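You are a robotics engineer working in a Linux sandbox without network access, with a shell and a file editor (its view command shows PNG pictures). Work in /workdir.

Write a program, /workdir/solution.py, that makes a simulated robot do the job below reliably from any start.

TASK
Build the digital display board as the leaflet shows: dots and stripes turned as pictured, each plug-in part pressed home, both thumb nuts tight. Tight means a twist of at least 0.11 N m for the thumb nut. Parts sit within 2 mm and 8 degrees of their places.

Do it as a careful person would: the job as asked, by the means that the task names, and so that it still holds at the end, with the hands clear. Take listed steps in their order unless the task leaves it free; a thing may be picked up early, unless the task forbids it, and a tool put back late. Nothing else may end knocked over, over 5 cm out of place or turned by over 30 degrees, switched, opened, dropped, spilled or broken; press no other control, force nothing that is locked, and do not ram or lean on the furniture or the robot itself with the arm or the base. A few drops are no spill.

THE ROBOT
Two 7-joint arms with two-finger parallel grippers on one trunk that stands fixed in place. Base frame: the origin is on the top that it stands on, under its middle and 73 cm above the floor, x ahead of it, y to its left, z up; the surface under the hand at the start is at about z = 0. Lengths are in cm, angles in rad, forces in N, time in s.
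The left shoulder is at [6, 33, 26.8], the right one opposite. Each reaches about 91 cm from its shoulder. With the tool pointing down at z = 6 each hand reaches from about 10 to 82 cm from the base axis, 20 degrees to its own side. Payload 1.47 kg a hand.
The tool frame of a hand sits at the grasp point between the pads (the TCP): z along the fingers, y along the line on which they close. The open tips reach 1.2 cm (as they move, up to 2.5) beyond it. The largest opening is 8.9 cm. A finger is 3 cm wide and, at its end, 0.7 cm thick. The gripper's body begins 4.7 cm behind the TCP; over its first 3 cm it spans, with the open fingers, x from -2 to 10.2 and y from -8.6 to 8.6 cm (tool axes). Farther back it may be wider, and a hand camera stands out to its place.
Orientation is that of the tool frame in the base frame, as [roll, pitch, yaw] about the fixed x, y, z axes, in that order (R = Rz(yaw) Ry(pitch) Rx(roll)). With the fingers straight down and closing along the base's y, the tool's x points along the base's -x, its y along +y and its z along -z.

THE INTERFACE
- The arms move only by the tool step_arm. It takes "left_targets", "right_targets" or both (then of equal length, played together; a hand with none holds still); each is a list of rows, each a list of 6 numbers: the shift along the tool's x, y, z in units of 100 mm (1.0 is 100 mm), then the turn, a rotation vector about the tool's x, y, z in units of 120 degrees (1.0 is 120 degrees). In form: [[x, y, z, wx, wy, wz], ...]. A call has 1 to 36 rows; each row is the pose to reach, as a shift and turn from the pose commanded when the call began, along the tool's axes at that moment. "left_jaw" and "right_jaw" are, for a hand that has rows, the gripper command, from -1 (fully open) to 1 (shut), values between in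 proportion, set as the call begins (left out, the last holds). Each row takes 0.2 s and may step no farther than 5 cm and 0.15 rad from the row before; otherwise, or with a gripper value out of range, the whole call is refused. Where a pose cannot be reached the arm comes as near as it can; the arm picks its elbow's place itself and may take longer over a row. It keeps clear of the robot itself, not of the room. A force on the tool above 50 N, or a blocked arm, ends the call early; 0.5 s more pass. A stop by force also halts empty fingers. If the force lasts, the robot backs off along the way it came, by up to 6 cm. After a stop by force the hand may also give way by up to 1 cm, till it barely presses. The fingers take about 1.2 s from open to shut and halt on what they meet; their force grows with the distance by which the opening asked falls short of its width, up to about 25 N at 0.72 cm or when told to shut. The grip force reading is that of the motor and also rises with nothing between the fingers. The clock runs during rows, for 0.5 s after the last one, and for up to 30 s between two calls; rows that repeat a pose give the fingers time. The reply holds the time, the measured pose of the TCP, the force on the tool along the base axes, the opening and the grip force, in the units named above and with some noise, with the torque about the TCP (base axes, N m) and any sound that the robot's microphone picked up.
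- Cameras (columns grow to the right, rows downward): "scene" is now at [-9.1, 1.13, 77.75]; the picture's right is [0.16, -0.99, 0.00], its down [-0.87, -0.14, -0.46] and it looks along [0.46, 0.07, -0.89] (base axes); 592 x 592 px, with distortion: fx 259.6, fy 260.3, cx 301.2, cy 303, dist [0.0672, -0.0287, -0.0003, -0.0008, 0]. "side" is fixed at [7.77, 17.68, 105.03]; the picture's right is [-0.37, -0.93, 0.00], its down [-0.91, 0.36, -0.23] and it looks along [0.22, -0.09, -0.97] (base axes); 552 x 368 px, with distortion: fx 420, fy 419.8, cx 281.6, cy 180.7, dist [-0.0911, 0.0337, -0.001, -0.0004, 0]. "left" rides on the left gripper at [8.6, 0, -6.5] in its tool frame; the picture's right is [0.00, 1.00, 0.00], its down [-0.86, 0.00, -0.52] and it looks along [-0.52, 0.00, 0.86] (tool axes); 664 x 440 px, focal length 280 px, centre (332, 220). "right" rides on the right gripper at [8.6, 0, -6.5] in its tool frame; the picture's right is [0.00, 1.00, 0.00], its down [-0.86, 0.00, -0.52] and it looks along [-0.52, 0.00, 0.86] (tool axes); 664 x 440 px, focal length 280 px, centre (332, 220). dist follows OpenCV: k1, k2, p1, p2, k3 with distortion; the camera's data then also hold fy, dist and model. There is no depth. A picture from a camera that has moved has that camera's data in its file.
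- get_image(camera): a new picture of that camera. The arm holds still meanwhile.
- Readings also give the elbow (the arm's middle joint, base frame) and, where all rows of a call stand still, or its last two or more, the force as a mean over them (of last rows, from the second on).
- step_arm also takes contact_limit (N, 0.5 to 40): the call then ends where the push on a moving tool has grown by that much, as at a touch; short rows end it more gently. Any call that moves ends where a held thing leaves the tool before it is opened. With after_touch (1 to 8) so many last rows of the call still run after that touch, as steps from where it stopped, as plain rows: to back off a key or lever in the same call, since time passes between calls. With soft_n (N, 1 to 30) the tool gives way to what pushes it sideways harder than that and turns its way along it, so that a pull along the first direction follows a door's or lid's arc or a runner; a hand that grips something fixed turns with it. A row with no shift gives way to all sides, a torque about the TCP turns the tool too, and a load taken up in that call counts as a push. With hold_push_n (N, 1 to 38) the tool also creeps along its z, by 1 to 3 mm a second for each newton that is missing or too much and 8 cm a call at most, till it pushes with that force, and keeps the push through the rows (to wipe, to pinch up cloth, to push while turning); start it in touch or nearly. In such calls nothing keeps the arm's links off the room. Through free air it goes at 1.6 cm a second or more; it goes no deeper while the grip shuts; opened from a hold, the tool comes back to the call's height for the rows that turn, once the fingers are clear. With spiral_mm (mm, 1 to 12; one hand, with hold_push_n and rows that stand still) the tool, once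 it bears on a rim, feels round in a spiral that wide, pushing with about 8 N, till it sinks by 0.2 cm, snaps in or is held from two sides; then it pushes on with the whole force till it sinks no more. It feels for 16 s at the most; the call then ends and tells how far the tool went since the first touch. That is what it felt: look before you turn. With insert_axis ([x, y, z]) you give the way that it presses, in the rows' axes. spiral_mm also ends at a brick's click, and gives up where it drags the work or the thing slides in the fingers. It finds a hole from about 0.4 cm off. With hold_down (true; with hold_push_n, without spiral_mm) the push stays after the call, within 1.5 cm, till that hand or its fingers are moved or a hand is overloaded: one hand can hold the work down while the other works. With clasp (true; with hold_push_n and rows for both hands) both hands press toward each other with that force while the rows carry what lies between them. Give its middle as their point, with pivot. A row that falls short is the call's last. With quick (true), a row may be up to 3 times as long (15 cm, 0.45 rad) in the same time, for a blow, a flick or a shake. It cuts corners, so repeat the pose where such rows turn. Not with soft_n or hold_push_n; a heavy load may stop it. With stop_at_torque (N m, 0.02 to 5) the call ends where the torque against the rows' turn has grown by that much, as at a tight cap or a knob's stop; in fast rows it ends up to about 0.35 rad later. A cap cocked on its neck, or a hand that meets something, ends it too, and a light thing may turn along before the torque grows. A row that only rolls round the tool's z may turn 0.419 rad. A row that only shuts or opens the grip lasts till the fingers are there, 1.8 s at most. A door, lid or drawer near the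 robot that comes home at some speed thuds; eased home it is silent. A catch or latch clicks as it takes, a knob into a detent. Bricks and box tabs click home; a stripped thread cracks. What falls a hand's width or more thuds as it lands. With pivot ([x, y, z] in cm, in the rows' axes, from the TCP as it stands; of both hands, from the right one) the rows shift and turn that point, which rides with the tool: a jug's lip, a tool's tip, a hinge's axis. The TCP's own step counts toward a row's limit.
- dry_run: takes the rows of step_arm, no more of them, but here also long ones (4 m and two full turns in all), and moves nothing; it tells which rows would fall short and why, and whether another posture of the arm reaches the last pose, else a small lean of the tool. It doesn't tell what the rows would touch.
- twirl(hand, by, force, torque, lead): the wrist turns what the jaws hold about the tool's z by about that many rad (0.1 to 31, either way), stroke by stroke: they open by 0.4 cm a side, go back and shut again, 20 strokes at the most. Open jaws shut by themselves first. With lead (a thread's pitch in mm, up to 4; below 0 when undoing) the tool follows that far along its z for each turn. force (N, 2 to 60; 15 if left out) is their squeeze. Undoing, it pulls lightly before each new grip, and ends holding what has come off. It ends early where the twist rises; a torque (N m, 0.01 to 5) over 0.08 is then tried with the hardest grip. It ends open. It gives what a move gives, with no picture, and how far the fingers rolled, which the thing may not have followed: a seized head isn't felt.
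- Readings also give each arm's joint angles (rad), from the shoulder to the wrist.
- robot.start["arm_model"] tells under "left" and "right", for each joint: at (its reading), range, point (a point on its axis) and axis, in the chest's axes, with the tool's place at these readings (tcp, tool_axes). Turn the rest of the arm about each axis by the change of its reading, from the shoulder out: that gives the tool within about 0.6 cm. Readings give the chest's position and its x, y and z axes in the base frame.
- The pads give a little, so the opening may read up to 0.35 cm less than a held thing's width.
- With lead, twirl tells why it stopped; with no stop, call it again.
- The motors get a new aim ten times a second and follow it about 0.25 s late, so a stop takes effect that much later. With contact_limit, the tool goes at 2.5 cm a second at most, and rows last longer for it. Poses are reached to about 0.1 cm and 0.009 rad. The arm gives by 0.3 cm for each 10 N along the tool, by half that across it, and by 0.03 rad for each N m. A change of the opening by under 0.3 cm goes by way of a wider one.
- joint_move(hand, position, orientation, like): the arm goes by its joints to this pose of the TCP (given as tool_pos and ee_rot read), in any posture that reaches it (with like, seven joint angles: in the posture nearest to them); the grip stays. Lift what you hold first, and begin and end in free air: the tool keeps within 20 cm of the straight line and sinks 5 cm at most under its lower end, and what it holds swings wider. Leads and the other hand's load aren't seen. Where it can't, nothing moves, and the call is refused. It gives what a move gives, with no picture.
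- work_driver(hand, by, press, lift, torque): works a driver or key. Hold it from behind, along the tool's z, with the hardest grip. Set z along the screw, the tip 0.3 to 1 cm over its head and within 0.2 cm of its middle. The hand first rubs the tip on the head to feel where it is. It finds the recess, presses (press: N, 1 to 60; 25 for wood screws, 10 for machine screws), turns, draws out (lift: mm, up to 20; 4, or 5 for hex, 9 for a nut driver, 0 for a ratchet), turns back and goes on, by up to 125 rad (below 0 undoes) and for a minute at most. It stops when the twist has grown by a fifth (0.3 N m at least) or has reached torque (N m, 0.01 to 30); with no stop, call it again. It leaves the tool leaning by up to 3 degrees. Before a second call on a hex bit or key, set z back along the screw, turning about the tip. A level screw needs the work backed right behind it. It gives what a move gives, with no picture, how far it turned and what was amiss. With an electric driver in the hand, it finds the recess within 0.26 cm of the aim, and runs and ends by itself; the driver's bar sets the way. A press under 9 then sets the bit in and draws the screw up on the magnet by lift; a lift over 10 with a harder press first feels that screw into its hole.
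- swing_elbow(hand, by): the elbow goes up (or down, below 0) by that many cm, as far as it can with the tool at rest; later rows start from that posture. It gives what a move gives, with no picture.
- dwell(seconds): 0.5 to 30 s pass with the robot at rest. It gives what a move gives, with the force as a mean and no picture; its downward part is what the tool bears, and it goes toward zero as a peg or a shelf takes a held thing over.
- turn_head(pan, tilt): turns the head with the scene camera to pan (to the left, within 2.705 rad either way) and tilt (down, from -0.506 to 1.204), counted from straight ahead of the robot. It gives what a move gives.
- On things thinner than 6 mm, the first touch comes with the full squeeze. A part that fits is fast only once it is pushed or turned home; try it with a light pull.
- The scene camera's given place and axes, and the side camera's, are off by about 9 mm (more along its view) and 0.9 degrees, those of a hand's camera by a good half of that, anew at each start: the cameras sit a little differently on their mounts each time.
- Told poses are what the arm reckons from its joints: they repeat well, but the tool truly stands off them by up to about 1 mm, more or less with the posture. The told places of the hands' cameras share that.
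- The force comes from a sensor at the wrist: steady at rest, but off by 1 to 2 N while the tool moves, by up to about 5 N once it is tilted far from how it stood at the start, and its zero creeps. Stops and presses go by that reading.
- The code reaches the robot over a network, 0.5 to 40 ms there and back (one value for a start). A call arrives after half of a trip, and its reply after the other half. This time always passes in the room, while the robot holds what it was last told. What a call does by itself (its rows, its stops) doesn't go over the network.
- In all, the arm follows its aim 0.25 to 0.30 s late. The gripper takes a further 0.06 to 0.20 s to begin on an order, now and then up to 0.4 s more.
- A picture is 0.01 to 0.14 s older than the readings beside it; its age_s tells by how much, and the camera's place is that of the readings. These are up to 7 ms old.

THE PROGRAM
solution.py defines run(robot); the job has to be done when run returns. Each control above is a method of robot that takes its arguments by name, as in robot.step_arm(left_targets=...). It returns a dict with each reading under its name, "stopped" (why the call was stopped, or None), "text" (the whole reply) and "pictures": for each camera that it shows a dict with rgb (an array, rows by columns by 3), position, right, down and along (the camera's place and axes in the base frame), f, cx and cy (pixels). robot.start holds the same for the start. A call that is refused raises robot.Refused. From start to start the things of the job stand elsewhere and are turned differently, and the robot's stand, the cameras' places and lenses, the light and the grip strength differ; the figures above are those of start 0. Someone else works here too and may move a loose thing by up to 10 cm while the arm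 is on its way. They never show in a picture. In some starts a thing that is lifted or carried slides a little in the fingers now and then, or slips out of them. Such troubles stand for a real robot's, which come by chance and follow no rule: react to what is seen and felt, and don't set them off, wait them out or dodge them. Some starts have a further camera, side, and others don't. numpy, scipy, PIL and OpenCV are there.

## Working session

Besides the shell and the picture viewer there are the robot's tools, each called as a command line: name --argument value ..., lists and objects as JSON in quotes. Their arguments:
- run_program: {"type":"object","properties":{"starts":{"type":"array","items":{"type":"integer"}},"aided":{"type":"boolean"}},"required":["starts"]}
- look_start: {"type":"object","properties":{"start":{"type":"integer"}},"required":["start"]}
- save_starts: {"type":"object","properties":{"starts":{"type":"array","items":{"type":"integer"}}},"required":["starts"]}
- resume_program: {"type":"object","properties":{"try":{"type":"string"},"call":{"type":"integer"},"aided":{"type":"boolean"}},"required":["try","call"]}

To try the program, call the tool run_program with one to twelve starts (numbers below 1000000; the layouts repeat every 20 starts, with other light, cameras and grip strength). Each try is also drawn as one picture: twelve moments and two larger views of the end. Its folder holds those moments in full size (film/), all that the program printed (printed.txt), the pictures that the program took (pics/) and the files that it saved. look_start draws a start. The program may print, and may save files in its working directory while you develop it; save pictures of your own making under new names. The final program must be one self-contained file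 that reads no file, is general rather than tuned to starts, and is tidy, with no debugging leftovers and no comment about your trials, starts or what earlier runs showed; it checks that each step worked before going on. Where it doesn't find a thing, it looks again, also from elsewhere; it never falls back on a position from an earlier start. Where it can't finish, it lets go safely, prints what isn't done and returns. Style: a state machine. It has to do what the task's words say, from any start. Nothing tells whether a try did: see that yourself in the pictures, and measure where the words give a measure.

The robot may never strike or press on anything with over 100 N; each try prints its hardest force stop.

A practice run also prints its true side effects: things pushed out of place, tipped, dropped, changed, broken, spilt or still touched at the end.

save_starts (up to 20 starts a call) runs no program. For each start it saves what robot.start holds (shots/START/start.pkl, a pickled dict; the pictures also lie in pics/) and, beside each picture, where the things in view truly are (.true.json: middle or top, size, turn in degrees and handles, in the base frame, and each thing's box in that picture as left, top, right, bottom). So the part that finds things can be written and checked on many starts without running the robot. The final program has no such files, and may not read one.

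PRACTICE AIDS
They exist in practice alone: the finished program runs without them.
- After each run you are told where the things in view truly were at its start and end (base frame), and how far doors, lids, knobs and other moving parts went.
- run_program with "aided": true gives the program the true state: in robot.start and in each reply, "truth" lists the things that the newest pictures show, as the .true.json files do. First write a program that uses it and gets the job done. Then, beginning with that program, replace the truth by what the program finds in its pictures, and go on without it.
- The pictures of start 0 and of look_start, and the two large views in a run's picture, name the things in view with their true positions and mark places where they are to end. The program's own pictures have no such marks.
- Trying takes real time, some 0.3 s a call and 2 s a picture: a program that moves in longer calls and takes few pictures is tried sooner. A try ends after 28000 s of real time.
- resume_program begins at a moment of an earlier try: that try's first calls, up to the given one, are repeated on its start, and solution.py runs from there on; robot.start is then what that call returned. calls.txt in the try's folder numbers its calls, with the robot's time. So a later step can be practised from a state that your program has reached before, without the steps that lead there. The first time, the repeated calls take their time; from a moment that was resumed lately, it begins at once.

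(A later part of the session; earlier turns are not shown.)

```bash
cd /workdir && wc -l src/*.py && cat src/g_arm.py
```

```text
    72 src/a_geom.py
    96 src/b_kin.py
   139 src/c_solid.py
   264 src/d_models.py
   246 src/e_view.py
   185 src/f_fit.py
   373 src/g_arm.py
    73 src/h_scene.py
   419 src/i_parts.py
   350 src/j_grasp.py
   179 src/k_hand.py
   554 src/l_job.py
  2950 total

# ----------------------------------------------------------------------------
# Moving the arms
# ----------------------------------------------------------------------------

TALLEST, CRUISE_HEIGHT = 4.9, 8.5
ROOM_MARGIN, HAND_MARGIN, ARM_MARGIN = 1.2, 0.5, 2.0
JOINT_STRETCH = 0.7  # over a longer stretch the robot may choose a posture of its own
LEAST_AGILITY = 0.115  # nearer to a singular posture the arm may lurch
OPEN_AIR = np.array([36, 0, 20])
CAMERA_PLACE, CAMERA_TILT = np.array([8.6, 0, -6.4]), 31.2


class Trouble(Exception):
    """A step did not work; the state machine decides how to go on."""


class NoWay(Trouble):
    """An arm can't get to where it should be."""


class Slipped(Trouble):
    """A part has left the fingers."""

    def __init__(self, arm):
        super().__init__("the part slipped out of the fingers")
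        self.place = arm.pose[:3, 3]


def between(a, b, shift_step, turn_step, long_way=False):
    """Poses from a (left out) to b, evenly spaced. The turn about the vertical may go the long way round."""
    turn = b[:3, :3] @ a[:3, :3].T
    spin = np.arctan2(turn[1, 0] - turn[0, 1], turn[0, 0] + turn[1, 1])
    tip = rotvec(rot(Z, -np.degrees(spin)) @ turn)
    if long_way:
        spin -= np.copysign(2 * np.pi, spin)
    shift = b[:3, 3] - a[:3, 3]
    n = int(max(np.linalg.norm(shift) / shift_step, np.hypot(spin, np.linalg.norm(tip)) / turn_step)) + 1
    return [pose(a[:3, 3] + t * shift, rot(Z, np.degrees(t * spin)) @ twist(np.r_[0, 0, 0, t * tip])[:3, :3] @ a[:3, :3])
            for t in np.arange(1, n + 1) / n]


def through(poses, shift_step=3.5, turn_step=0.135):
    return [T for a, b in zip(poses, poses[1:]) for T in between(a, b, shift_step, turn_step)]


def hand_gap(room, poses):
    """The least gap between the room and the hand at any of the poses."""
    poses = np.reshape(poses, (-1, 4, 4))
    return (room.distance(HAND_BALLS[:, :3] @ poses[:, :3, :3].transpose(0, 2, 1) + poses[:, None, :3, 3]) - HAND_BALLS[:, 3]).min()


def lowest(T, balls=HAND_BALLS):
    return (apply(T, balls[:, :3])[:, 2] - balls[:, 3]).min()


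def outward(T):
    """A level step away from an arm's column that the fingertips at T are near; farther off it shrinks to nothing."""
    apart = min(apply(T, fingertip(1) * Z) * [1, 1, 0] - POSTS[1:], key=np.linalg.norm)
    return unit(apart) * np.clip((13.5 - np.linalg.norm(apart)) / 2.5, 0, 1)


def way_up(room, T, height=CRUISE_HEIGHT):
    """Poses from T to one where the whole hand is above that height; near a post they also lead away from it."""
    rise = max(0.0, height - lowest(T))
    apart = min(T[:3, 3] * [1, 1, 0] - POSTS, key=np.linalg.norm)
    if np.linalg.norm(apart) > 22 or rise == 0:
        return [T, shifted(T, rise * Z)]
    enough, ways = min(2 * HAND_MARGIN, hand_gap(room, T) - 0.1), []
    for first, away in product(np.minimum(rise, [2.5, np.clip(2.7 - lowest(T), 0.3, 2.5)]), (0, 3, 6, 9)):
        clear = shifted(T, first * (Z + outward(T)))
        way = [T, clear, shifted(clear, (rise - first) * Z + away * unit(apart))]
        ways.append((min(hand_gap(room, through(way, 1.0)) - enough, (hand_gap(room, way[2]) - 3) / 10), way))
        if ways[-1][0] > 0:
            break
    return max(ways, key=lambda pair: pair[0])[1]


def looking(point, distance, side, lean, off=0.0):
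    """The tool pose whose camera sees the point from that distance, `off` degrees from its axis away from the fingers."""
    R = downward(side, lean)
    ray = R @ rot(Y, off - CAMERA_TILT) @ Z
    return pose(np.asarray(point) - distance * ray - R @ CAMERA_PLACE, R)


class Arm:
    def __init__(self, rig, name):
        self.rig, self.name = rig, name
        self.chain = Chain(rig.reading["arm_model"][name], np.array(rig.reading["chest position"]))
        self.camera = Camera(rig.reading["pictures"][name], self.pose)
        self.aim = self.pose
        self.held, self.held_width = None, 0.0
        self.parked, self.out, self.unreached = None, True, []

    def _read(self, key):
        return np.array(self.rig.reading[f"{self.name}_{key}"], float)

    pose = property(lambda self: pose(self._read("tool_pos"), Rotation.from_euler("xyz", self._read("ee_rot")).as_matrix()))
    joints = property(lambda self: self._read("joint angles"))
    opening = property(lambda self: float(self._read("opening")))
    force = property(lambda self: self._read("ft_force"))
    torque = property(lambda self: self._read("ft_torque"))
    other = property(lambda self: self.rig.arms["right" if self.name == "left" else "left"])

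    def look(self):
        """A view from the hand's camera. The arm rests in free air then, so later moves count from where it truly stands."""
        self.aim = self.pose
        picture = self.rig.robot.get_image(camera=self.name)["pictures"][self.name]
        return View(picture, self.camera, self.pose, self.opening, self.balls_in_sight(), self.held)

    def holds(self, width):
        return width - min(0.35, 0.6 * width) < self.opening < width + 0.15

    def _check_grip(self):
        if self.held and not self.holds(self.held_width):
            raise Slipped(self)

    def balls_in_sight(self):
        """Spheres (x, y, z, radius) round what the camera may see of the arms."""
        centres, radii = self.spheres(self.joints)
        others, _ = self.other.spheres(self.other.joints)
        return np.vstack([np.c_[centres[0], radii][:-len(HAND_BALLS) - 4], np.c_[others[0], radii + 1.5]])

    # -- plain moves

    def follow(self, poses, width=None, rest=0, **options):
        """Go through the poses, one to a row. Tells why the robot stopped, if it did."""
        poses, self.out = list(poses) + [poses[-1]] * rest, True
        if width is not None:
            options[f"{self.name}_jaw"] = float(np.clip(1 - 2 * width / FULL_OPENING, -1, 1))
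        while poses:
            rows = []
            for T in poses[:36]:
                step = inv(self.aim) @ T
                turn = rotvec(step[:3, :3])
                if rows and np.linalg.norm(turn) > 2.9:
                    break
                rows.append([float(v) for v in np.r_[step[:3, 3] / 10, turn / np.radians(120)]])
            reply = self.rig.call("step_arm", **{f"{self.name}_targets": rows}, **options)
            stopped = reply["stopped"] or ("it fell short" if "out of reach" in reply["text"] else None)
            if stopped and "line" in stopped:
                line = through([self.aim, self.aim, *poses[:len(rows)]], 0.02)
                self.aim = min(line, key=lambda T: np.linalg.norm(T[:3, 3] - self._read("tool_pos")))
            else:
                self.aim = self.pose if stopped else poses[len(rows) - 1]
            poses = poses[len(rows):]
            self._check_grip()
            if stopped:
                return stopped
        return None

    def glide(self, *poses, step=3.5, **options):
        return self.follow(through([self.aim, *poses], step), **options)

    def stay(self, rows=1, **options):
        return self.follow([self.aim] * rows, **options)

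    # -- moves that keep clear of the room

    def spheres(self, q):
        centres, radii = self.chain.spheres(q)
        tools = self.chain.tool_at(q)
        hand = np.einsum("nab,kb->nka", tools[:, :3, :3], HAND_BALLS[:, :3]) + tools[:, None, :3, 3]
        return np.concatenate([centres, hand], 1), np.r_[radii, HAND_BALLS[:, 3]]

    def clearance(self, q):
        """The least gap, at each posture, to the room, the arm's own upper part and the other arm as it will stand by then."""
        centres, radii = self.spheres(q)
        gaps = self.rig.room.distance(centres) - radii
        links = slice(2, -len(HAND_BALLS))
        gap = np.minimum(gaps[:, links].min(1), gaps[:, links.stop:].min(1) + ROOM_MARGIN - HAND_MARGIN)
        gap = np.minimum(gap, self.rig.relief.under_balls(centres[:, links], radii[links]).min(1) + 0.5)
        wrist = links.stop - 3
        own = np.linalg.norm(centres[:, wrist:, None] - centres[:, None, :5], axis=-1) - radii[wrist:, None] - radii[:5]
        gap = np.minimum(gap, own.min((1, 2)) - 0.8)
        other = self.other
        leaving = other is self.rig.busy and other.parked is not None and not other.held
        others, other_radii = other.spheres(other.parked if leaving else other.joints)
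        apart = cdist(centres.reshape(-1, 3), others[0]).reshape(len(centres), len(radii), -1) - radii[:, None] - other_radii - ARM_MARGIN
        apart[:, links.stop:, links.stop:] += ARM_MARGIN
        return np.minimum(gap, apart.min((1, 2)))

    def headroom(self, T, width=None):
        """How far the hand at T, with what it holds, is above anything that may stand on the table."""
        tips = [*finger_ends(self.opening), *finger_ends(self.opening if width is None else width)]
        if self.held:
            tips += list(apply(self.held[1], self.held[0].shape.corners))
        return min(apply(T, tips)[:, 2].min(), lowest(T, HAND_BALLS[:-HAND_TIPS])) - TALLEST

    def track(self, q, poses):
        """The postures (n x rows x 7) that the arm takes along the poses from the postures q, and which get through."""
        q = np.atleast_2d(q)
        path, good = [], np.ones(len(q), bool)
        for T in poses:
            after, reached = self.chain.solve(np.tile(T, (len(q), 1, 1)), q, rounds=8)
            good &= reached & (self.chain.slack(after) > 0.02) & (np.abs(after - q).max(1) < 0.8)
            path.append(after)
            q = after
            if not good.any():
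                break
        return np.stack(path, 1), good

    def strain(self, q, poses):
        """How awkward it is to go through the poses from each of the postures q; infinite where it can't be done."""
        path, good = self.track(q, poses)
        if not good.any():
            return np.full(len(good), np.inf)
        gap, agility, slack = (measure(path.reshape(-1, 7)).reshape(len(path), -1).min(1)
                               for measure in (self.clearance, self.chain.agility, self.chain.slack))
        cost = (np.abs(path[:, -1, 2]) + 0.8 * np.abs(path[:, -1, 4]) + np.maximum(0, 5 - gap)
                + 8 * np.maximum(0, 0.2 - slack) + 25 * np.maximum(0, 0.22 - agility) + (path[:, -1, 5] < 0))
        return np.where(good & (gap > ROOM_MARGIN) & (agility > LEAST_AGILITY + 0.025), cost, np.inf)

    def best_postures(self, poses):
        """Postures above the first pose from which all the poses are reached, the easiest first, and their strain."""
        way = way_up(self.rig.room, poses[0])
        q = self.chain.postures(poses[0]) if hand_gap(self.rig.room, poses) > HAND_MARGIN else np.zeros((0, 7))
        if len(q):
            path, good = self.track(q, through(way))
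            q = path[good, -1]
        if not len(q):
            return q, np.zeros(0)
        cost = self.strain(q, way[-1:] + through([*way[::-1], *poses[1:]]))
        order = [i for i in np.argsort(cost) if np.isfinite(cost[i])]
        return q[order], cost[order]

    def reach_cost(self, *poses):
        for T, other in product(self.unreached, poses):
            apart = difference(T, other)
            if np.linalg.norm(apart[:2]) < 2 and abs(apart[2]) < 10 and np.linalg.norm(apart[3:]) < 0.3:
                return np.inf
        cost = self.best_postures(poses)[1]
        return cost[0] if len(cost) else np.inf

    def _safe(self, path):
        """Whether a path of postures keeps off the room and singular postures, or at least comes no closer than it starts."""
        path = np.vstack([self.joints, path])
        agility = self.chain.agility(path)
        if agility.min() < min(LEAST_AGILITY, agility[0] - 0.005):
            return False
        gap = self.clearance(path)
        return gap.min() > min(ROOM_MARGIN, gap[0] - 0.15)

    def _go(self, poses, **options):
        stopped = self.follow(poses, **options)
        if stopped or np.linalg.norm(self.pose[:3, 3] - poses[-1][:3, 3]) > 0.6:
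            self.unreached.append(poses[-1])
            raise Trouble(f"the {self.name} arm did not get through: {stopped or 'it fell short'}")

    def rise(self):
        """Take the hand up above everything; on a slant where the elbow would else come near a wall."""
        way = way_up(self.rig.room, self.pose)
        if way[-1][2, 3] < self.pose[2, 3] + 0.3:
            return
        clear = shifted(self.pose, max(0.0, -self.headroom(self.pose)) * Z)
        slants = [[self.pose, clear, shifted(way[-1], rot(Z, turn) @ (far * X))] for far in (4, 8, 14) for turn in range(0, 360, 45)]
        for route in map(through, [way, *slants]):
            path, good = self.track(self.joints, route)
            if good[0] and self._safe(path[0]):
                return self._go(route)
        self._go(through(way, 0.5), contact_limit=10)

    def _route(self, target, then, width, limit):
        """Poses to the target that leave the arm with a strain under the limit; over the top unless the straight way is free."""
        up, down = way_up(self.rig.room, self.pose), way_up(self.rig.room, target)[::-1]
        routes = [through(up) + between(up[-1], down[0], 3.5, 0.135, way) + through(down) for way in (False, True)]
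        if min(self.headroom(T, width) for T in through([self.pose, self.pose, target], 1.5, 0.1)) > -0.15:
            routes.insert(0, through([self.pose, target]))
        onward = [target] + through([target, *then, *way_up(self.rig.room, [target, *then][-1])[1:]])
        for route in routes:
            path, good = self.track(self.joints, route)
            if good[0] and self._safe(path[0]) and self.strain(path[:, -1], onward)[0] < limit:
                return route
        return None

    def _take_up(self, postures, T):
        """Swing to one of the postures at T, or to one that leads there from the open."""
        way = through([T, shifted(T, 12 * unit(OPEN_AIR - T[:3, 3]))])
        paths, good = self.track(postures, way)
        return any(map(self._swing, [*postures, *[path[-1] for path in paths[good] if self._safe(path)]]))

    def travel(self, target, then=(), width=None):
        """Go to the target, in a posture from which the poses `then` can be reached."""
        postures, costs = self.best_postures([target, *then])
        route = self._route(target, then, width, costs[0] + 1.2 if len(costs) else np.inf)
        if not route and len(postures):
            self.rise()
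            down = way_up(self.rig.room, target)[::-1]
            route = through([self.pose, *down]) if self._take_up(postures[:4], down[0]) else self._route(target, then, width, np.inf)
        if not route:
            self.unreached += [target, *then]
            raise NoWay(f"the {self.name} arm finds no free way to {target[:3, 3].round(1)}")
        self._go(route, width=width, rest=1)

    def approach(self, target, then=(), width=None):
        """Go to a pose among the things on the table; the last stretch is slow and ends at a touch."""
        way = way_up(self.rig.room, target, lowest(target) - self.headroom(target, width))[::-1]
        self.travel(way[0], [*way[1:], *then], width)
        if way[0][2, 3] > target[2, 3] + 0.02:
            self._go(through(way, 0.5), contact_limit=6, rest=1)

    def travel_to_any(self, ways, width=None):
        """Go to the first pose of the handiest of the ways, each a list of poses, and give that way."""
        turns = [np.linalg.norm(rotvec((inv(self.aim) @ way[0])[:3, :3])) for way in ways]
        costs = np.array([self.reach_cost(*way) for way in ways]) + turns
        for i in np.argsort(costs)[:min(4, np.isfinite(costs).sum())]:
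            try:
                self.travel(ways[i][0], ways[i][1:], width)
                return ways[i]
            except NoWay:
                pass
        raise NoWay(f"the {self.name} arm reaches none of the places that it should go to")

    def park(self, places):
        """Get out of the other arm's way, in the same posture each time."""
        self.rise()
        if self.parked is None or not self._swing(self.parked):
            self.travel_to_any([[T] for T in places])
            self.parked = self.joints
        self.out = False

    def _airy(self, postures):
        """Whether the way by the joints through the postures keeps its distance and stays above the things on the table."""
        path = np.vstack([np.linspace(a, b, 2 + int(np.abs(b - a).max() / 0.08)) for a, b in zip([self.joints, *postures], postures)])
        centres, radii = self.spheres(path)
        return self._safe(path) and (centres[:, :, 2] - radii).min() > CRUISE_HEIGHT - 2.5

    def _swing(self, goal):
        """Change to a posture by the joints, straight or by way of postures with the hand in the open."""
        middle = (self.joints + goal) / 2
        raised = middle - [0, 0.3, 0, 0.1, 0, 0, 0]
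        ahead = np.r_[self.chain.postures(pose(self.chain.shoulder + [30, -0.15 * self.chain.shoulder[1], -3], downward(0)))[0, :6], middle[6]]
        detours = np.linspace(self.joints, ahead, 40) + RANDOM.normal(0, 0.3, (40, 7))
        ways = [[goal], [raised, goal], [ahead, goal]]
        for base, roll in product((middle, ahead), sorted((0, 2.7, -2.7), key=lambda roll: abs(roll - middle[4]))):
            wrists = [(wrist[4] * near + roll * (1 - near), np.copysign(0.8, wrist[5])) for wrist, near in ((self.joints, 1), (self.joints, 0), (goal, 0), (goal, 1))]
            ways.append([np.r_[base[0], -0.65, base[2], 2.3, wrist, middle[6]] for wrist in wrists] + [goal])
        ways += [[q, *rest] for q in detours for rest in ([goal], [ahead, goal]) if self.chain.slack(q) > 0.1]
        refusals = 0
        for way in ways:
            stops = np.vstack([np.linspace(a, b, 2 + int(np.abs(b - a)[:6].max() / JOINT_STRETCH))[1:] for a, b in zip([self.joints, *way], way)])
            if refusals < 3 and self._airy(stops):
                try:
                    for q in stops:
                        self._joint_move(q)
                    return True
                except self.rig.robot.Refused:
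                    refusals += 1
        return False

    def _joint_move(self, q):
        T, self.out = self.chain.tool_at(q)[0], True
        reply = self.rig.call("joint_move", hand=self.name, position=T[:3, 3].tolist(), like=q.tolist(),
                              orientation=Rotation.from_matrix(T[:3, :3]).as_euler("xyz").tolist())
        self.aim = self.pose if reply["stopped"] else T
        self._check_grip()
        if reply["stopped"] or np.abs(self.joints - q).max() > JOINT_STRETCH:
            raise Trouble(f"the {self.name} arm did not take its posture: {reply['stopped']}")


class Rig:
    """The robot with its latest readings, and the room as far as it is known."""

    def __init__(self, robot):
        self.robot, self.reading = robot, robot.start
        self.room = self.relief = self.busy = None
        self.snaps = 0
        self.arms = {name: Arm(self, name) for name in ("left", "right")}

    def call(self, control, **arguments):
        self.reading = getattr(self.robot, control)(**arguments)
        self.snaps += bool(re.search(r"heard:.*snap", self.reading["text"]))
        return self.reading
```

```bash
cd /workdir && cat src/l_job.py | head -420
```

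```text
# ----------------------------------------------------------------------------
# The job, as a state machine
# ----------------------------------------------------------------------------

MOST_SETBACKS, MOST_MOVES, MOST_PUT_DOWNS = 16, 16, 3
NUT_TORQUE, THREAD_PITCH = 0.16, 0.07
STRIPE_PLAY = 4.5


class State(Enum):
    FIND_BOARD = auto()
    CALIBRATE = auto()
    SURVEY = auto()
    CHOOSE = auto()
    SEARCH = auto()
    INSPECT = auto()
    PLAN = auto()
    DRAG = auto()
    PICK = auto()
    LIFT = auto()
    SHOW = auto()
    SET_DOWN = auto()
    SEAT = auto()
    VERIFY = auto()
    PRESS = auto()
    ALIGN = auto()
    TWIST = auto()
    TIGHTEN = auto()
    FINAL_CHECK = auto()
    RECOVER = auto()
    FINISH = auto()
    DONE = auto()


class Job:
    """Each state is the method of its name, which does one step, checks it and gives the next state."""

    def __init__(self, robot):
        self.rig = Rig(robot)
        self.arms = list(self.rig.arms.values())
        self.table = None
        self.board_views = {}
        self.seat = self.part = self.move = None
        self.views, self.hints = [], []
        self.setbacks = self.moves = self.put_downs = self.unloaded = 0
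        self.snapped = self.pressed = False
        self.tight, self.checked = set(), set()

    def run(self, state=State.FIND_BOARD):
        while state is not State.DONE:
            state = self.step(state)

    def step(self, state):
        try:
            return getattr(self, f"on_{state.name.lower()}")()
        except (Trouble, self.rig.robot.Refused) as trouble:
            print(f"{self.seat.label if self.seat else 'setting up'}: {trouble}")
            self.setbacks += 1
            if isinstance(trouble, Slipped):
                self.hints.append(trouble.place)
            if state is State.FINISH:
                return State.DONE
            return State.RECOVER if self.setbacks < MOST_SETBACKS + MOST_PUT_DOWNS + 2 else State.FINISH

    # -- helpers

    def park(self, arm):
        y = min(39, self.table.board[1, 3] + 38) if arm.name == "left" else -42
        arm.park([pose([x, y, 26], downward(side)) for x in (26, 30) for side in (-30, 0, 30)])

    def use(self, arm):
        """Only one arm at a time is out over the table."""
        if arm.other.out:
            self.park(arm.other)
        self.rig.busy = arm
        return arm

    def look_at(self, point, arm=None, side=None, **how):
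        """Views of a point by the given arm, or else by the handier one."""
        def distance(candidate):
            return np.linalg.norm(point - candidate.chain.shoulder) - 12 * (candidate is self.rig.busy)

        arm = arm or min(self.arms, key=distance)
        try:
            return look_at(self.use(arm), point, side, **how)
        except NoWay:
            return look_at(self.use(arm.other), point, side, **how)

    def update_room(self):
        board = self.table.board[:3, 3]
        anywhere = [pose([board[0] + 14, y, 0]) for y in (-42, 0, 42)]
        self.rig.room = room_shape(board, [self.table.fixtures[LEAFLET]] if LEAFLET in self.table.fixtures else anywhere)
        self.rig.relief = self.table.relief()

    def place_of(self, seat):
        return self.table.board @ seat.place

    def stands_in_seat(self, part):
        shift, turn = misfit(part, self.place_of(self.seat))
        return part.kind is self.seat.kind and np.hypot(*shift[:2]) < 0.3 and shift[2] < self.seat.entry and turn < 20

    def settle(self):
        """The part is home. That ends its step, unless it has a stripe to be checked."""
        if self.seat.kind.striped:
            return State.ALIGN
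        self.table.seated[self.seat] = self.seat.place
        return State.CHOOSE

    def check_board(self, views):
        if self.table.adjust_fixture(BOARD, views) < 0.3 and not self.table.follow_fixture(BOARD, views):
            self.hints.append(None)
            raise Trouble("the board is not where it was")

    # -- getting to know the table

    def on_find_board(self):
        board = rough_board(self.rig.robot.start["pictures"].values())
        for pan, tilt in ((0, 1.0), (0.6, 1.0), (-0.6, 1.0), (0, 0.6)):
            if board is None:
                self.rig.call("turn_head", pan=pan, tilt=tilt)
                board = rough_board([self.rig.robot.get_image(camera="scene")["pictures"]["scene"]])
        if board is None:
            raise Trouble("the board is not in sight")
        self.table = Table(board)
        self.update_room()
        self.rig.busy = self.rig.arms["right"]
        return State.CALIBRATE

    def on_calibrate(self):
        """Learn how a hand's camera sits, from four sides over the board."""
        arm = self.use(next(arm for arm in self.arms if arm not in self.board_views))
        place = self.table.board[:3, 3] + 10.5 * Z
        postures = arm.best_postures([pose(place, downward(0))])[0]
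        if not len(postures):
            raise NoWay(f"the {arm.name} arm does not reach the board")
        sense = np.sign(arm.chain.frames(postures[:1])[0, 6, 2, :3] @ arm.chain.axes[6])
        sides = sorted(np.arange(0, 360, 90) + 35 * self.setbacks, key=lambda side: wrap(np.degrees(postures[0, 6]) + sense * side))
        views = []
        for side in sides:
            with suppress(NoWay):
                arm.travel(pose(place, downward(side)), width=FULL_OPENING * (side != sides[-1]))
                arm.stay(2)
                views.append(arm.look())
        if len(views) < 3:
            raise NoWay(f"the {arm.name} hand can't turn over the board")
        for view in views:
            view.develop()
            view.expect([])
        board = self.table.board if self.board_views else seek(views, BOARD, range(-120, -59, 5))[0]
        board, share = calibrate(arm.camera, views, board)
        note("calibrated", round(share, 2), board[:2, 3].round(2), round(heading(board[:3, 0]), 2), np.median(arm.camera.casts, axis=0).round(2))
        if share < 0.45:
            arm.camera.error = np.eye(4)
            raise Trouble(f"the {arm.name} camera does not make out the board")
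        self.table.fixtures[BOARD] = board
        self.board_views[arm] = views + self.sweep(arm)
        return State.SURVEY if len(self.board_views) == 2 else State.CALIBRATE

    def sweep(self, arm):
        """Views of the arm's half of the table."""
        x, y = self.table.board[:2, 3] + RANDOM.uniform(-3, 3, 2) * (self.seat is not None)
        views = []
        for ahead, aside in ((11, 7), (11, 22), (11, 37), (-11, 37), (-11, 22), (-11, 7)):
            point = [max(17, x + ahead), y + (aside if arm.name == "left" else -aside), 0]
            with suppress(NoWay):
                arm.travel_to_any([[looking(point, 22, side, 25, 6)] for side in (-120, -90, -60, 60, 90, 120)], width=0)
                views.append(arm.look())
        return views

    def on_survey(self):
        """Map the whole table anew."""
        views = []
        for arm in sorted(self.arms, key=lambda arm: arm is not self.rig.busy):
            views += self.board_views[arm] or self.sweep(self.use(arm))
            self.board_views[arm] = []
        self.table.map(views)
        self.update_room()
        return State.CHOOSE

    # -- finding the next part

    def on_choose(self):
        seat = next((seat for seat in SEATS if seat not in self.table.seated or (seat.kind.name == "nut" and seat not in self.tight)), None)
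        if seat is not self.seat:
            self.seat, self.setbacks, self.moves, self.pressed = seat, 0, 0, False
        if seat is None:
            return State.FINAL_CHECK
        if self.setbacks >= MOST_SETBACKS:
            return State.FINISH
        if seat in self.table.seated:
            return State.TIGHTEN
        parts = [part for part in self.table.loose if part.kind is seat.kind]
        parts = [part for part in parts if part.belief > SURE] or parts
        if not parts or self.hints:
            return State.SEARCH
        self.update_room()
        moves = [Planner(self.rig, self.table, part).to_seat(seat, self.arms) for part in parts]
        self.part, self.move = min(zip(parts, moves), key=lambda pair: pair[1].cost if pair[1] else MOST_COST + 1 / pair[0].belief)
        return State.INSPECT

    def on_search(self):
        """Look where something went missing, then closer at doubtful parts, then everywhere."""
        if self.hints:
            point = self.hints.pop()
            if point is None:
                return State.SURVEY
            views = self.look_at(point * [1, 1, 0], close=False)
            self.table.find_missing(views, plan_round(point, 14, 14))
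            return State.CHOOSE
        doubtful = self.table.doubtful()
        if doubtful:
            self.part, self.move = doubtful[0], None
            return State.INSPECT
        self.hints.append(None)
        self.setbacks += 2
        raise Trouble(f"no {self.seat.kind.name} is in sight")

    def on_inspect(self):
        """Look closely at the part and at what lies next to it."""
        table, point = self.table, self.part.middle
        side = heading((self.move.start @ self.move.hold)[:3, 0]) if self.move else None
        self.views = self.look_at(point, self.move and self.move.arm, side, facing=self.part.telling_sides())
        for shape, _ in around(table.fixtures.items(), point, 2):
            if shape is not LEAFLET:
                table.adjust_fixture(shape, self.views)
        neighbours = [part for part in table.loose if part is not self.part and np.linalg.norm(part.middle - point) < 4.5]
        self.part = table.review(self.views, self.part, afresh=True)
        if not self.part:
            self.hints.append(point)
            self.setbacks += 0.5
            return State.CHOOSE
        for part in neighbours:
            table.review(self.views, part)
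        table.find_parts(self.views, plan_round(point, 5, 5))
        return State.PLAN if self.part.kind is self.seat.kind else State.CHOOSE

    def on_plan(self):
        """Find a way to the seat; failing that, make room."""
        self.update_room()
        self.moves += 1
        if self.moves > MOST_MOVES:
            return State.FINISH
        if self.stands_in_seat(self.part) and not self.pressed:
            self.table.loose.remove(self.part)
            self.snapped = False
            return State.VERIFY
        self.move = Planner(self.rig, self.table, self.part).next_move(self.seat, self.arms, FAIR_COST + 3 * (self.moves - 1))
        if self.move:
            return State.PICK
        points = np.array([self.part.middle, self.place_of(self.seat)[:3, 3]])
        gaps = {part: part.kind.shape.distance(apply(inv(part.pose), points)).min() for part in self.table.loose if part is not self.part}
        for part in sorted(gaps, key=gaps.get):
            self.move = gaps[part] < 4 and Planner(self.rig, self.table, part).aside(self.arms)
            if self.move:
                self.part = part
                return State.PICK
        self.move = Planner(self.rig, self.table, self.part).drag(self.arms)
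        if not self.move:
            for arm in self.arms:
                arm.unreached.clear()
            raise Trouble("there is no way to take hold of the part")
        return State.DRAG

    # -- moving it

    def on_drag(self):
        """Where the fingers don't fit round a part, a fingertip on top of it draws it clear."""
        move, arm = self.move, self.use(self.move.arm)
        start, goal = move.start @ move.hold, move.goal @ move.hold
        arm.approach(shifted(start, 0.6 * Z), [start, goal], 0)
        sink(arm, arm.aim, 0.8, 2)
        arm.follow([arm.aim] * 4 + through([arm.aim, shifted(arm.aim, (goal - start)[:3, 3])], 0.15), rest=1, hold_push_n=3)
        arm.aim = arm.pose
        arm.glide(shifted(arm.aim, 0.5 * Z), shifted(arm.aim, 2.5 * Z), step=0.3, rest=1)
        self.part.pose, self.move = shifted(move.start, 0.75 * (goal - start)[:3, 3]), None
        return State.INSPECT

    def on_pick(self):
        move, kind, arm = self.move, self.part.kind, self.use(self.move.arm)
        grasp = move.start @ move.hold
        arm.approach(shifted(grasp, HOVER * way_out(grasp)), [grasp], move.width + 2 * move.gap)
        arm.stay(3)
        view, self.unloaded = arm.look(), arm.force[2]
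        start = self.table.track(self.part, move.start, view, [other for other in self.views if other.camera is view.camera])
        if start is None:
            self.setbacks += 1
            return State.INSPECT if self.setbacks < MOST_SETBACKS else State.RECOVER
        grasp, move.start = start @ move.hold, start
        arm.glide(shifted(grasp, 1.5 * way_out(grasp)), grasp, step=0.3, rest=1, contact_limit=4)
        if np.linalg.norm(arm.pose[:3, 3] - grasp[:3, 3]) > 0.3:
            arm.unreached.append(grasp)
            raise Trouble("the fingers met something on their way down")
        arm.stay(2, width=0)
        if not arm.holds(move.width):
            raise Trouble(f"the fingers shut to {arm.opening:.1f} cm instead of {move.width:.1f}")
        move.hold = move.hold @ pose((inv(grasp) @ arm.pose)[:3, 3] * [1, 0, 1])
        arm.held, arm.held_width = (kind, inv(move.hold)), move.width
        return State.TWIST if move.twists else State.LIFT

    def on_lift(self):
        """Lift the part, gently at first where it may be stuck."""
        move, kind, arm, start, unloaded = self.move, self.part.kind, self.move.arm, self.move.start, self.unloaded
        on_board = BOARD.distance(apply(inv(self.table.board), self.part.middle)) < 2 and self.part.middle[2] > PCB_TOP
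        plugged, trial = kind.pins and start[2, 2] > 0.8 and start[2, 3] > 0.6, 0.55 if on_board else 1.2
        stuck = (on_board or plugged) and not lift_off(arm, trial, unloaded)
        if stuck and not (plugged and pry(arm, apply(start, PIN * Z), trial, unloaded)):
            let_go(arm)
            self.pressed = False
            raise Trouble("the part is stuck fast")
        self.table.loose.remove(self.part)
        self.put_downs = 0
        arm.glide(*[shifted(arm.aim, height * (Z + outward(arm.aim))) for height in (1.0, 2.5)], step=0.5)
        if stuck:
            raise Trouble("the part had to be pried loose, and needs a new grip")
        return State.SET_DOWN if not move.seats else State.SHOW if kind.round and kind.pins else State.SEAT

    def on_show(self):
        """A round part may sit turned in the fingers: let the other hand's camera see how its pins stand."""
        move, arm, kind = self.move, self.move.arm, self.part.kind
        views = show_foot(arm, move.hold, kind.striped)
        self.use(arm)
        turn = turn_in_hand(views, kind, arm.pose @ inv(move.hold), arm)
        if turn is None:
            raise Trouble("the pins don't show where they should be")
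        move.start, move.hold = move.start @ pose(R=rot(Z, turn)), pose(R=rot(Z, -turn)) @ move.hold
        arm.held = kind, inv(move.hold)
        onward = Planner(self.rig, self.table, self.part).carry_on(move, self.seat)
        if not onward:
            raise Trouble("the pins point the wrong way for this grip")
        self.move = onward
        return State.SEAT

    def on_set_down(self):
        move, arm, kind = self.move, self.move.arm, self.part.kind
        T, back = move.goal @ move.hold, move.goal is move.start
        arm.approach(shifted(T, 1.3 * Z), [T])
        drop = 0 if back else apply(move.goal, kind.shape.corners)[:, 2].min()
        sink(arm, arm.aim, arm.aim[2, 3] - T[2, 3] + 0.1 * (drop < 0.1), 2)
        self.table.loose.append(replace(self.part, pose=shifted(move.goal, -drop * Z), leaning=back and self.part.leaning, inspected=False))
        let_go(arm, move.gap if back else WIDE_GAP)
        return State.CHOOSE

    def on_seat(self):
        """Lower the part into its seat, feel for the seat if it stands on the rim, and push it home."""
        move, arm, seat = self.move, self.move.arm, self.seat
        tool = inv(self.table.board) @ move.goal @ move.hold
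        lift = max(0.0, (apply(inv(self.table.board) @ move.goal, seat.kind.middle) - apply(seat.place, seat.kind.middle))[2])
        above = seat.entry - lift + 0.3
        arm.approach(shifted(self.table.board @ tool, (above + 0.3) * Z), [self.table.board @ tool])
        self.check_board([arm.look()])
        home = self.table.board @ tool
        arm.glide(shifted(home, above * Z), step=0.3, rest=4)
        snaps, unloaded = self.rig.snaps, arm.force[2]

        def short():
            return arm.pose[2, 3] - home[2, 3]

        def entered():
            return self.rig.snaps > snaps or (short() < np.clip(above - 0.62, 0.2, 0.6) and np.hypot(*(arm.pose - home)[:2, 3]) < 0.5)

        force = min(seat.push, FIRST_PUSH)
        sink(arm, arm.aim, above + (0 if lift > 0.1 else 0.15 + GIVE * force), force)
        note("push", round(short(), 2), self.rig.snaps > snaps)
        if not entered():
            feel_for_hole(arm, seat.push)
            note("spiral", round(short(), 2), (arm.pose - home)[:2, 3].round(2), self.rig.snaps > snaps)
        elif seat.snaps:
            sink(arm, arm.aim, arm.aim[2, 3] - home[2, 3] + 0.25 + GIVE * seat.push, seat.push)
            note("push on", round(short(), 2), self.rig.snaps > snaps)
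        if not entered() and lift_off(arm, 0.6, unloaded):
            raise Trouble("the part does not go in")
        self.snapped, self.pressed = self.rig.snaps > snaps, False
        let_go(arm)
        return State.VERIFY

    def on_verify(self):
        """See that the part is in its seat. Where neither a snap nor the picture tells that it is home, it is pressed."""
        seat, table, arm, place = self.seat, self.table, self.rig.busy, self.place_of(self.seat)
        middle = apply(place, seat.kind.middle)
        views = [arm.look()]
        self.check_board(views)
        if turned_round(views, seat.kind, place):
            table.loose.append(Part(seat.kind, place @ seat.kind.turned(rot(Z, 180)), match=SURE, share=1))
            raise Trouble("the part is in its seat the wrong way round")
        shown = self.snapped or table.shows(views, seat.kind, self.place_of(seat))
        if not shown:
            views, known = self.look_at(middle, arm), list(table.loose)
            self.check_board(views)
            shown = table.shows(views, seat.kind, self.place_of(seat))
        if not shown:
            table.find_parts(views, plan_round(middle, 7, 7))
            found = [part for part in table.loose if part not in known and part.kind is seat.kind]
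            if any(not self.stands_in_seat(part) for part in found):
                raise Trouble("the part lies beside its seat")
            table.loose = [part for part in table.loose if part not in found]
            shown = any(abs(misfit(part, place)[0][2]) < 0.15 for part in found)
        if not shown or (seat.snaps and not self.snapped):
            return State.PRESS
        return self.settle()

    def on_press(self):
        """Push the part home with the shut fingertips, which also tell how high it stands."""
        seat, place, relief = self.seat, self.place_of(self.seat), self.table.relief()
        top = np.r_[apply(place, seat.kind.middle)[:2], apply(place, seat.kind.shape.corners)[:, 2].max() + fingertip(0)]
        tools = [pose(top, downward(side)) for side in range(0, 360, 30)]
        options = [(crowding(T[:3, :3], [top], 0, 0, relief, self.rig.room)[0] + arm.reach_cost(T) + 3 * (arm is not self.rig.busy), arm, T)
                   for arm in self.arms for T in tools]
        cost, arm, T = min(options, key=lambda option: option[0])
        self.pressed = True
        self.hints.append(top)
        if not np.isfinite(cost):
            raise NoWay("there is no room to press the part")
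        above, force = seat.entry + 0.4, seat.push + 4
        self.use(arm).approach(shifted(T, above * Z), [T], 0)
        sink(arm, arm.aim, above + 0.15 + GIVE * force, force)
        proud = arm.pose[2, 3] - T[2, 3]
        note("press", round(proud, 2))
        arm.glide(shifted(arm.aim, 2.5 * Z), rest=1)
        if abs(proud) > 0.2:
```

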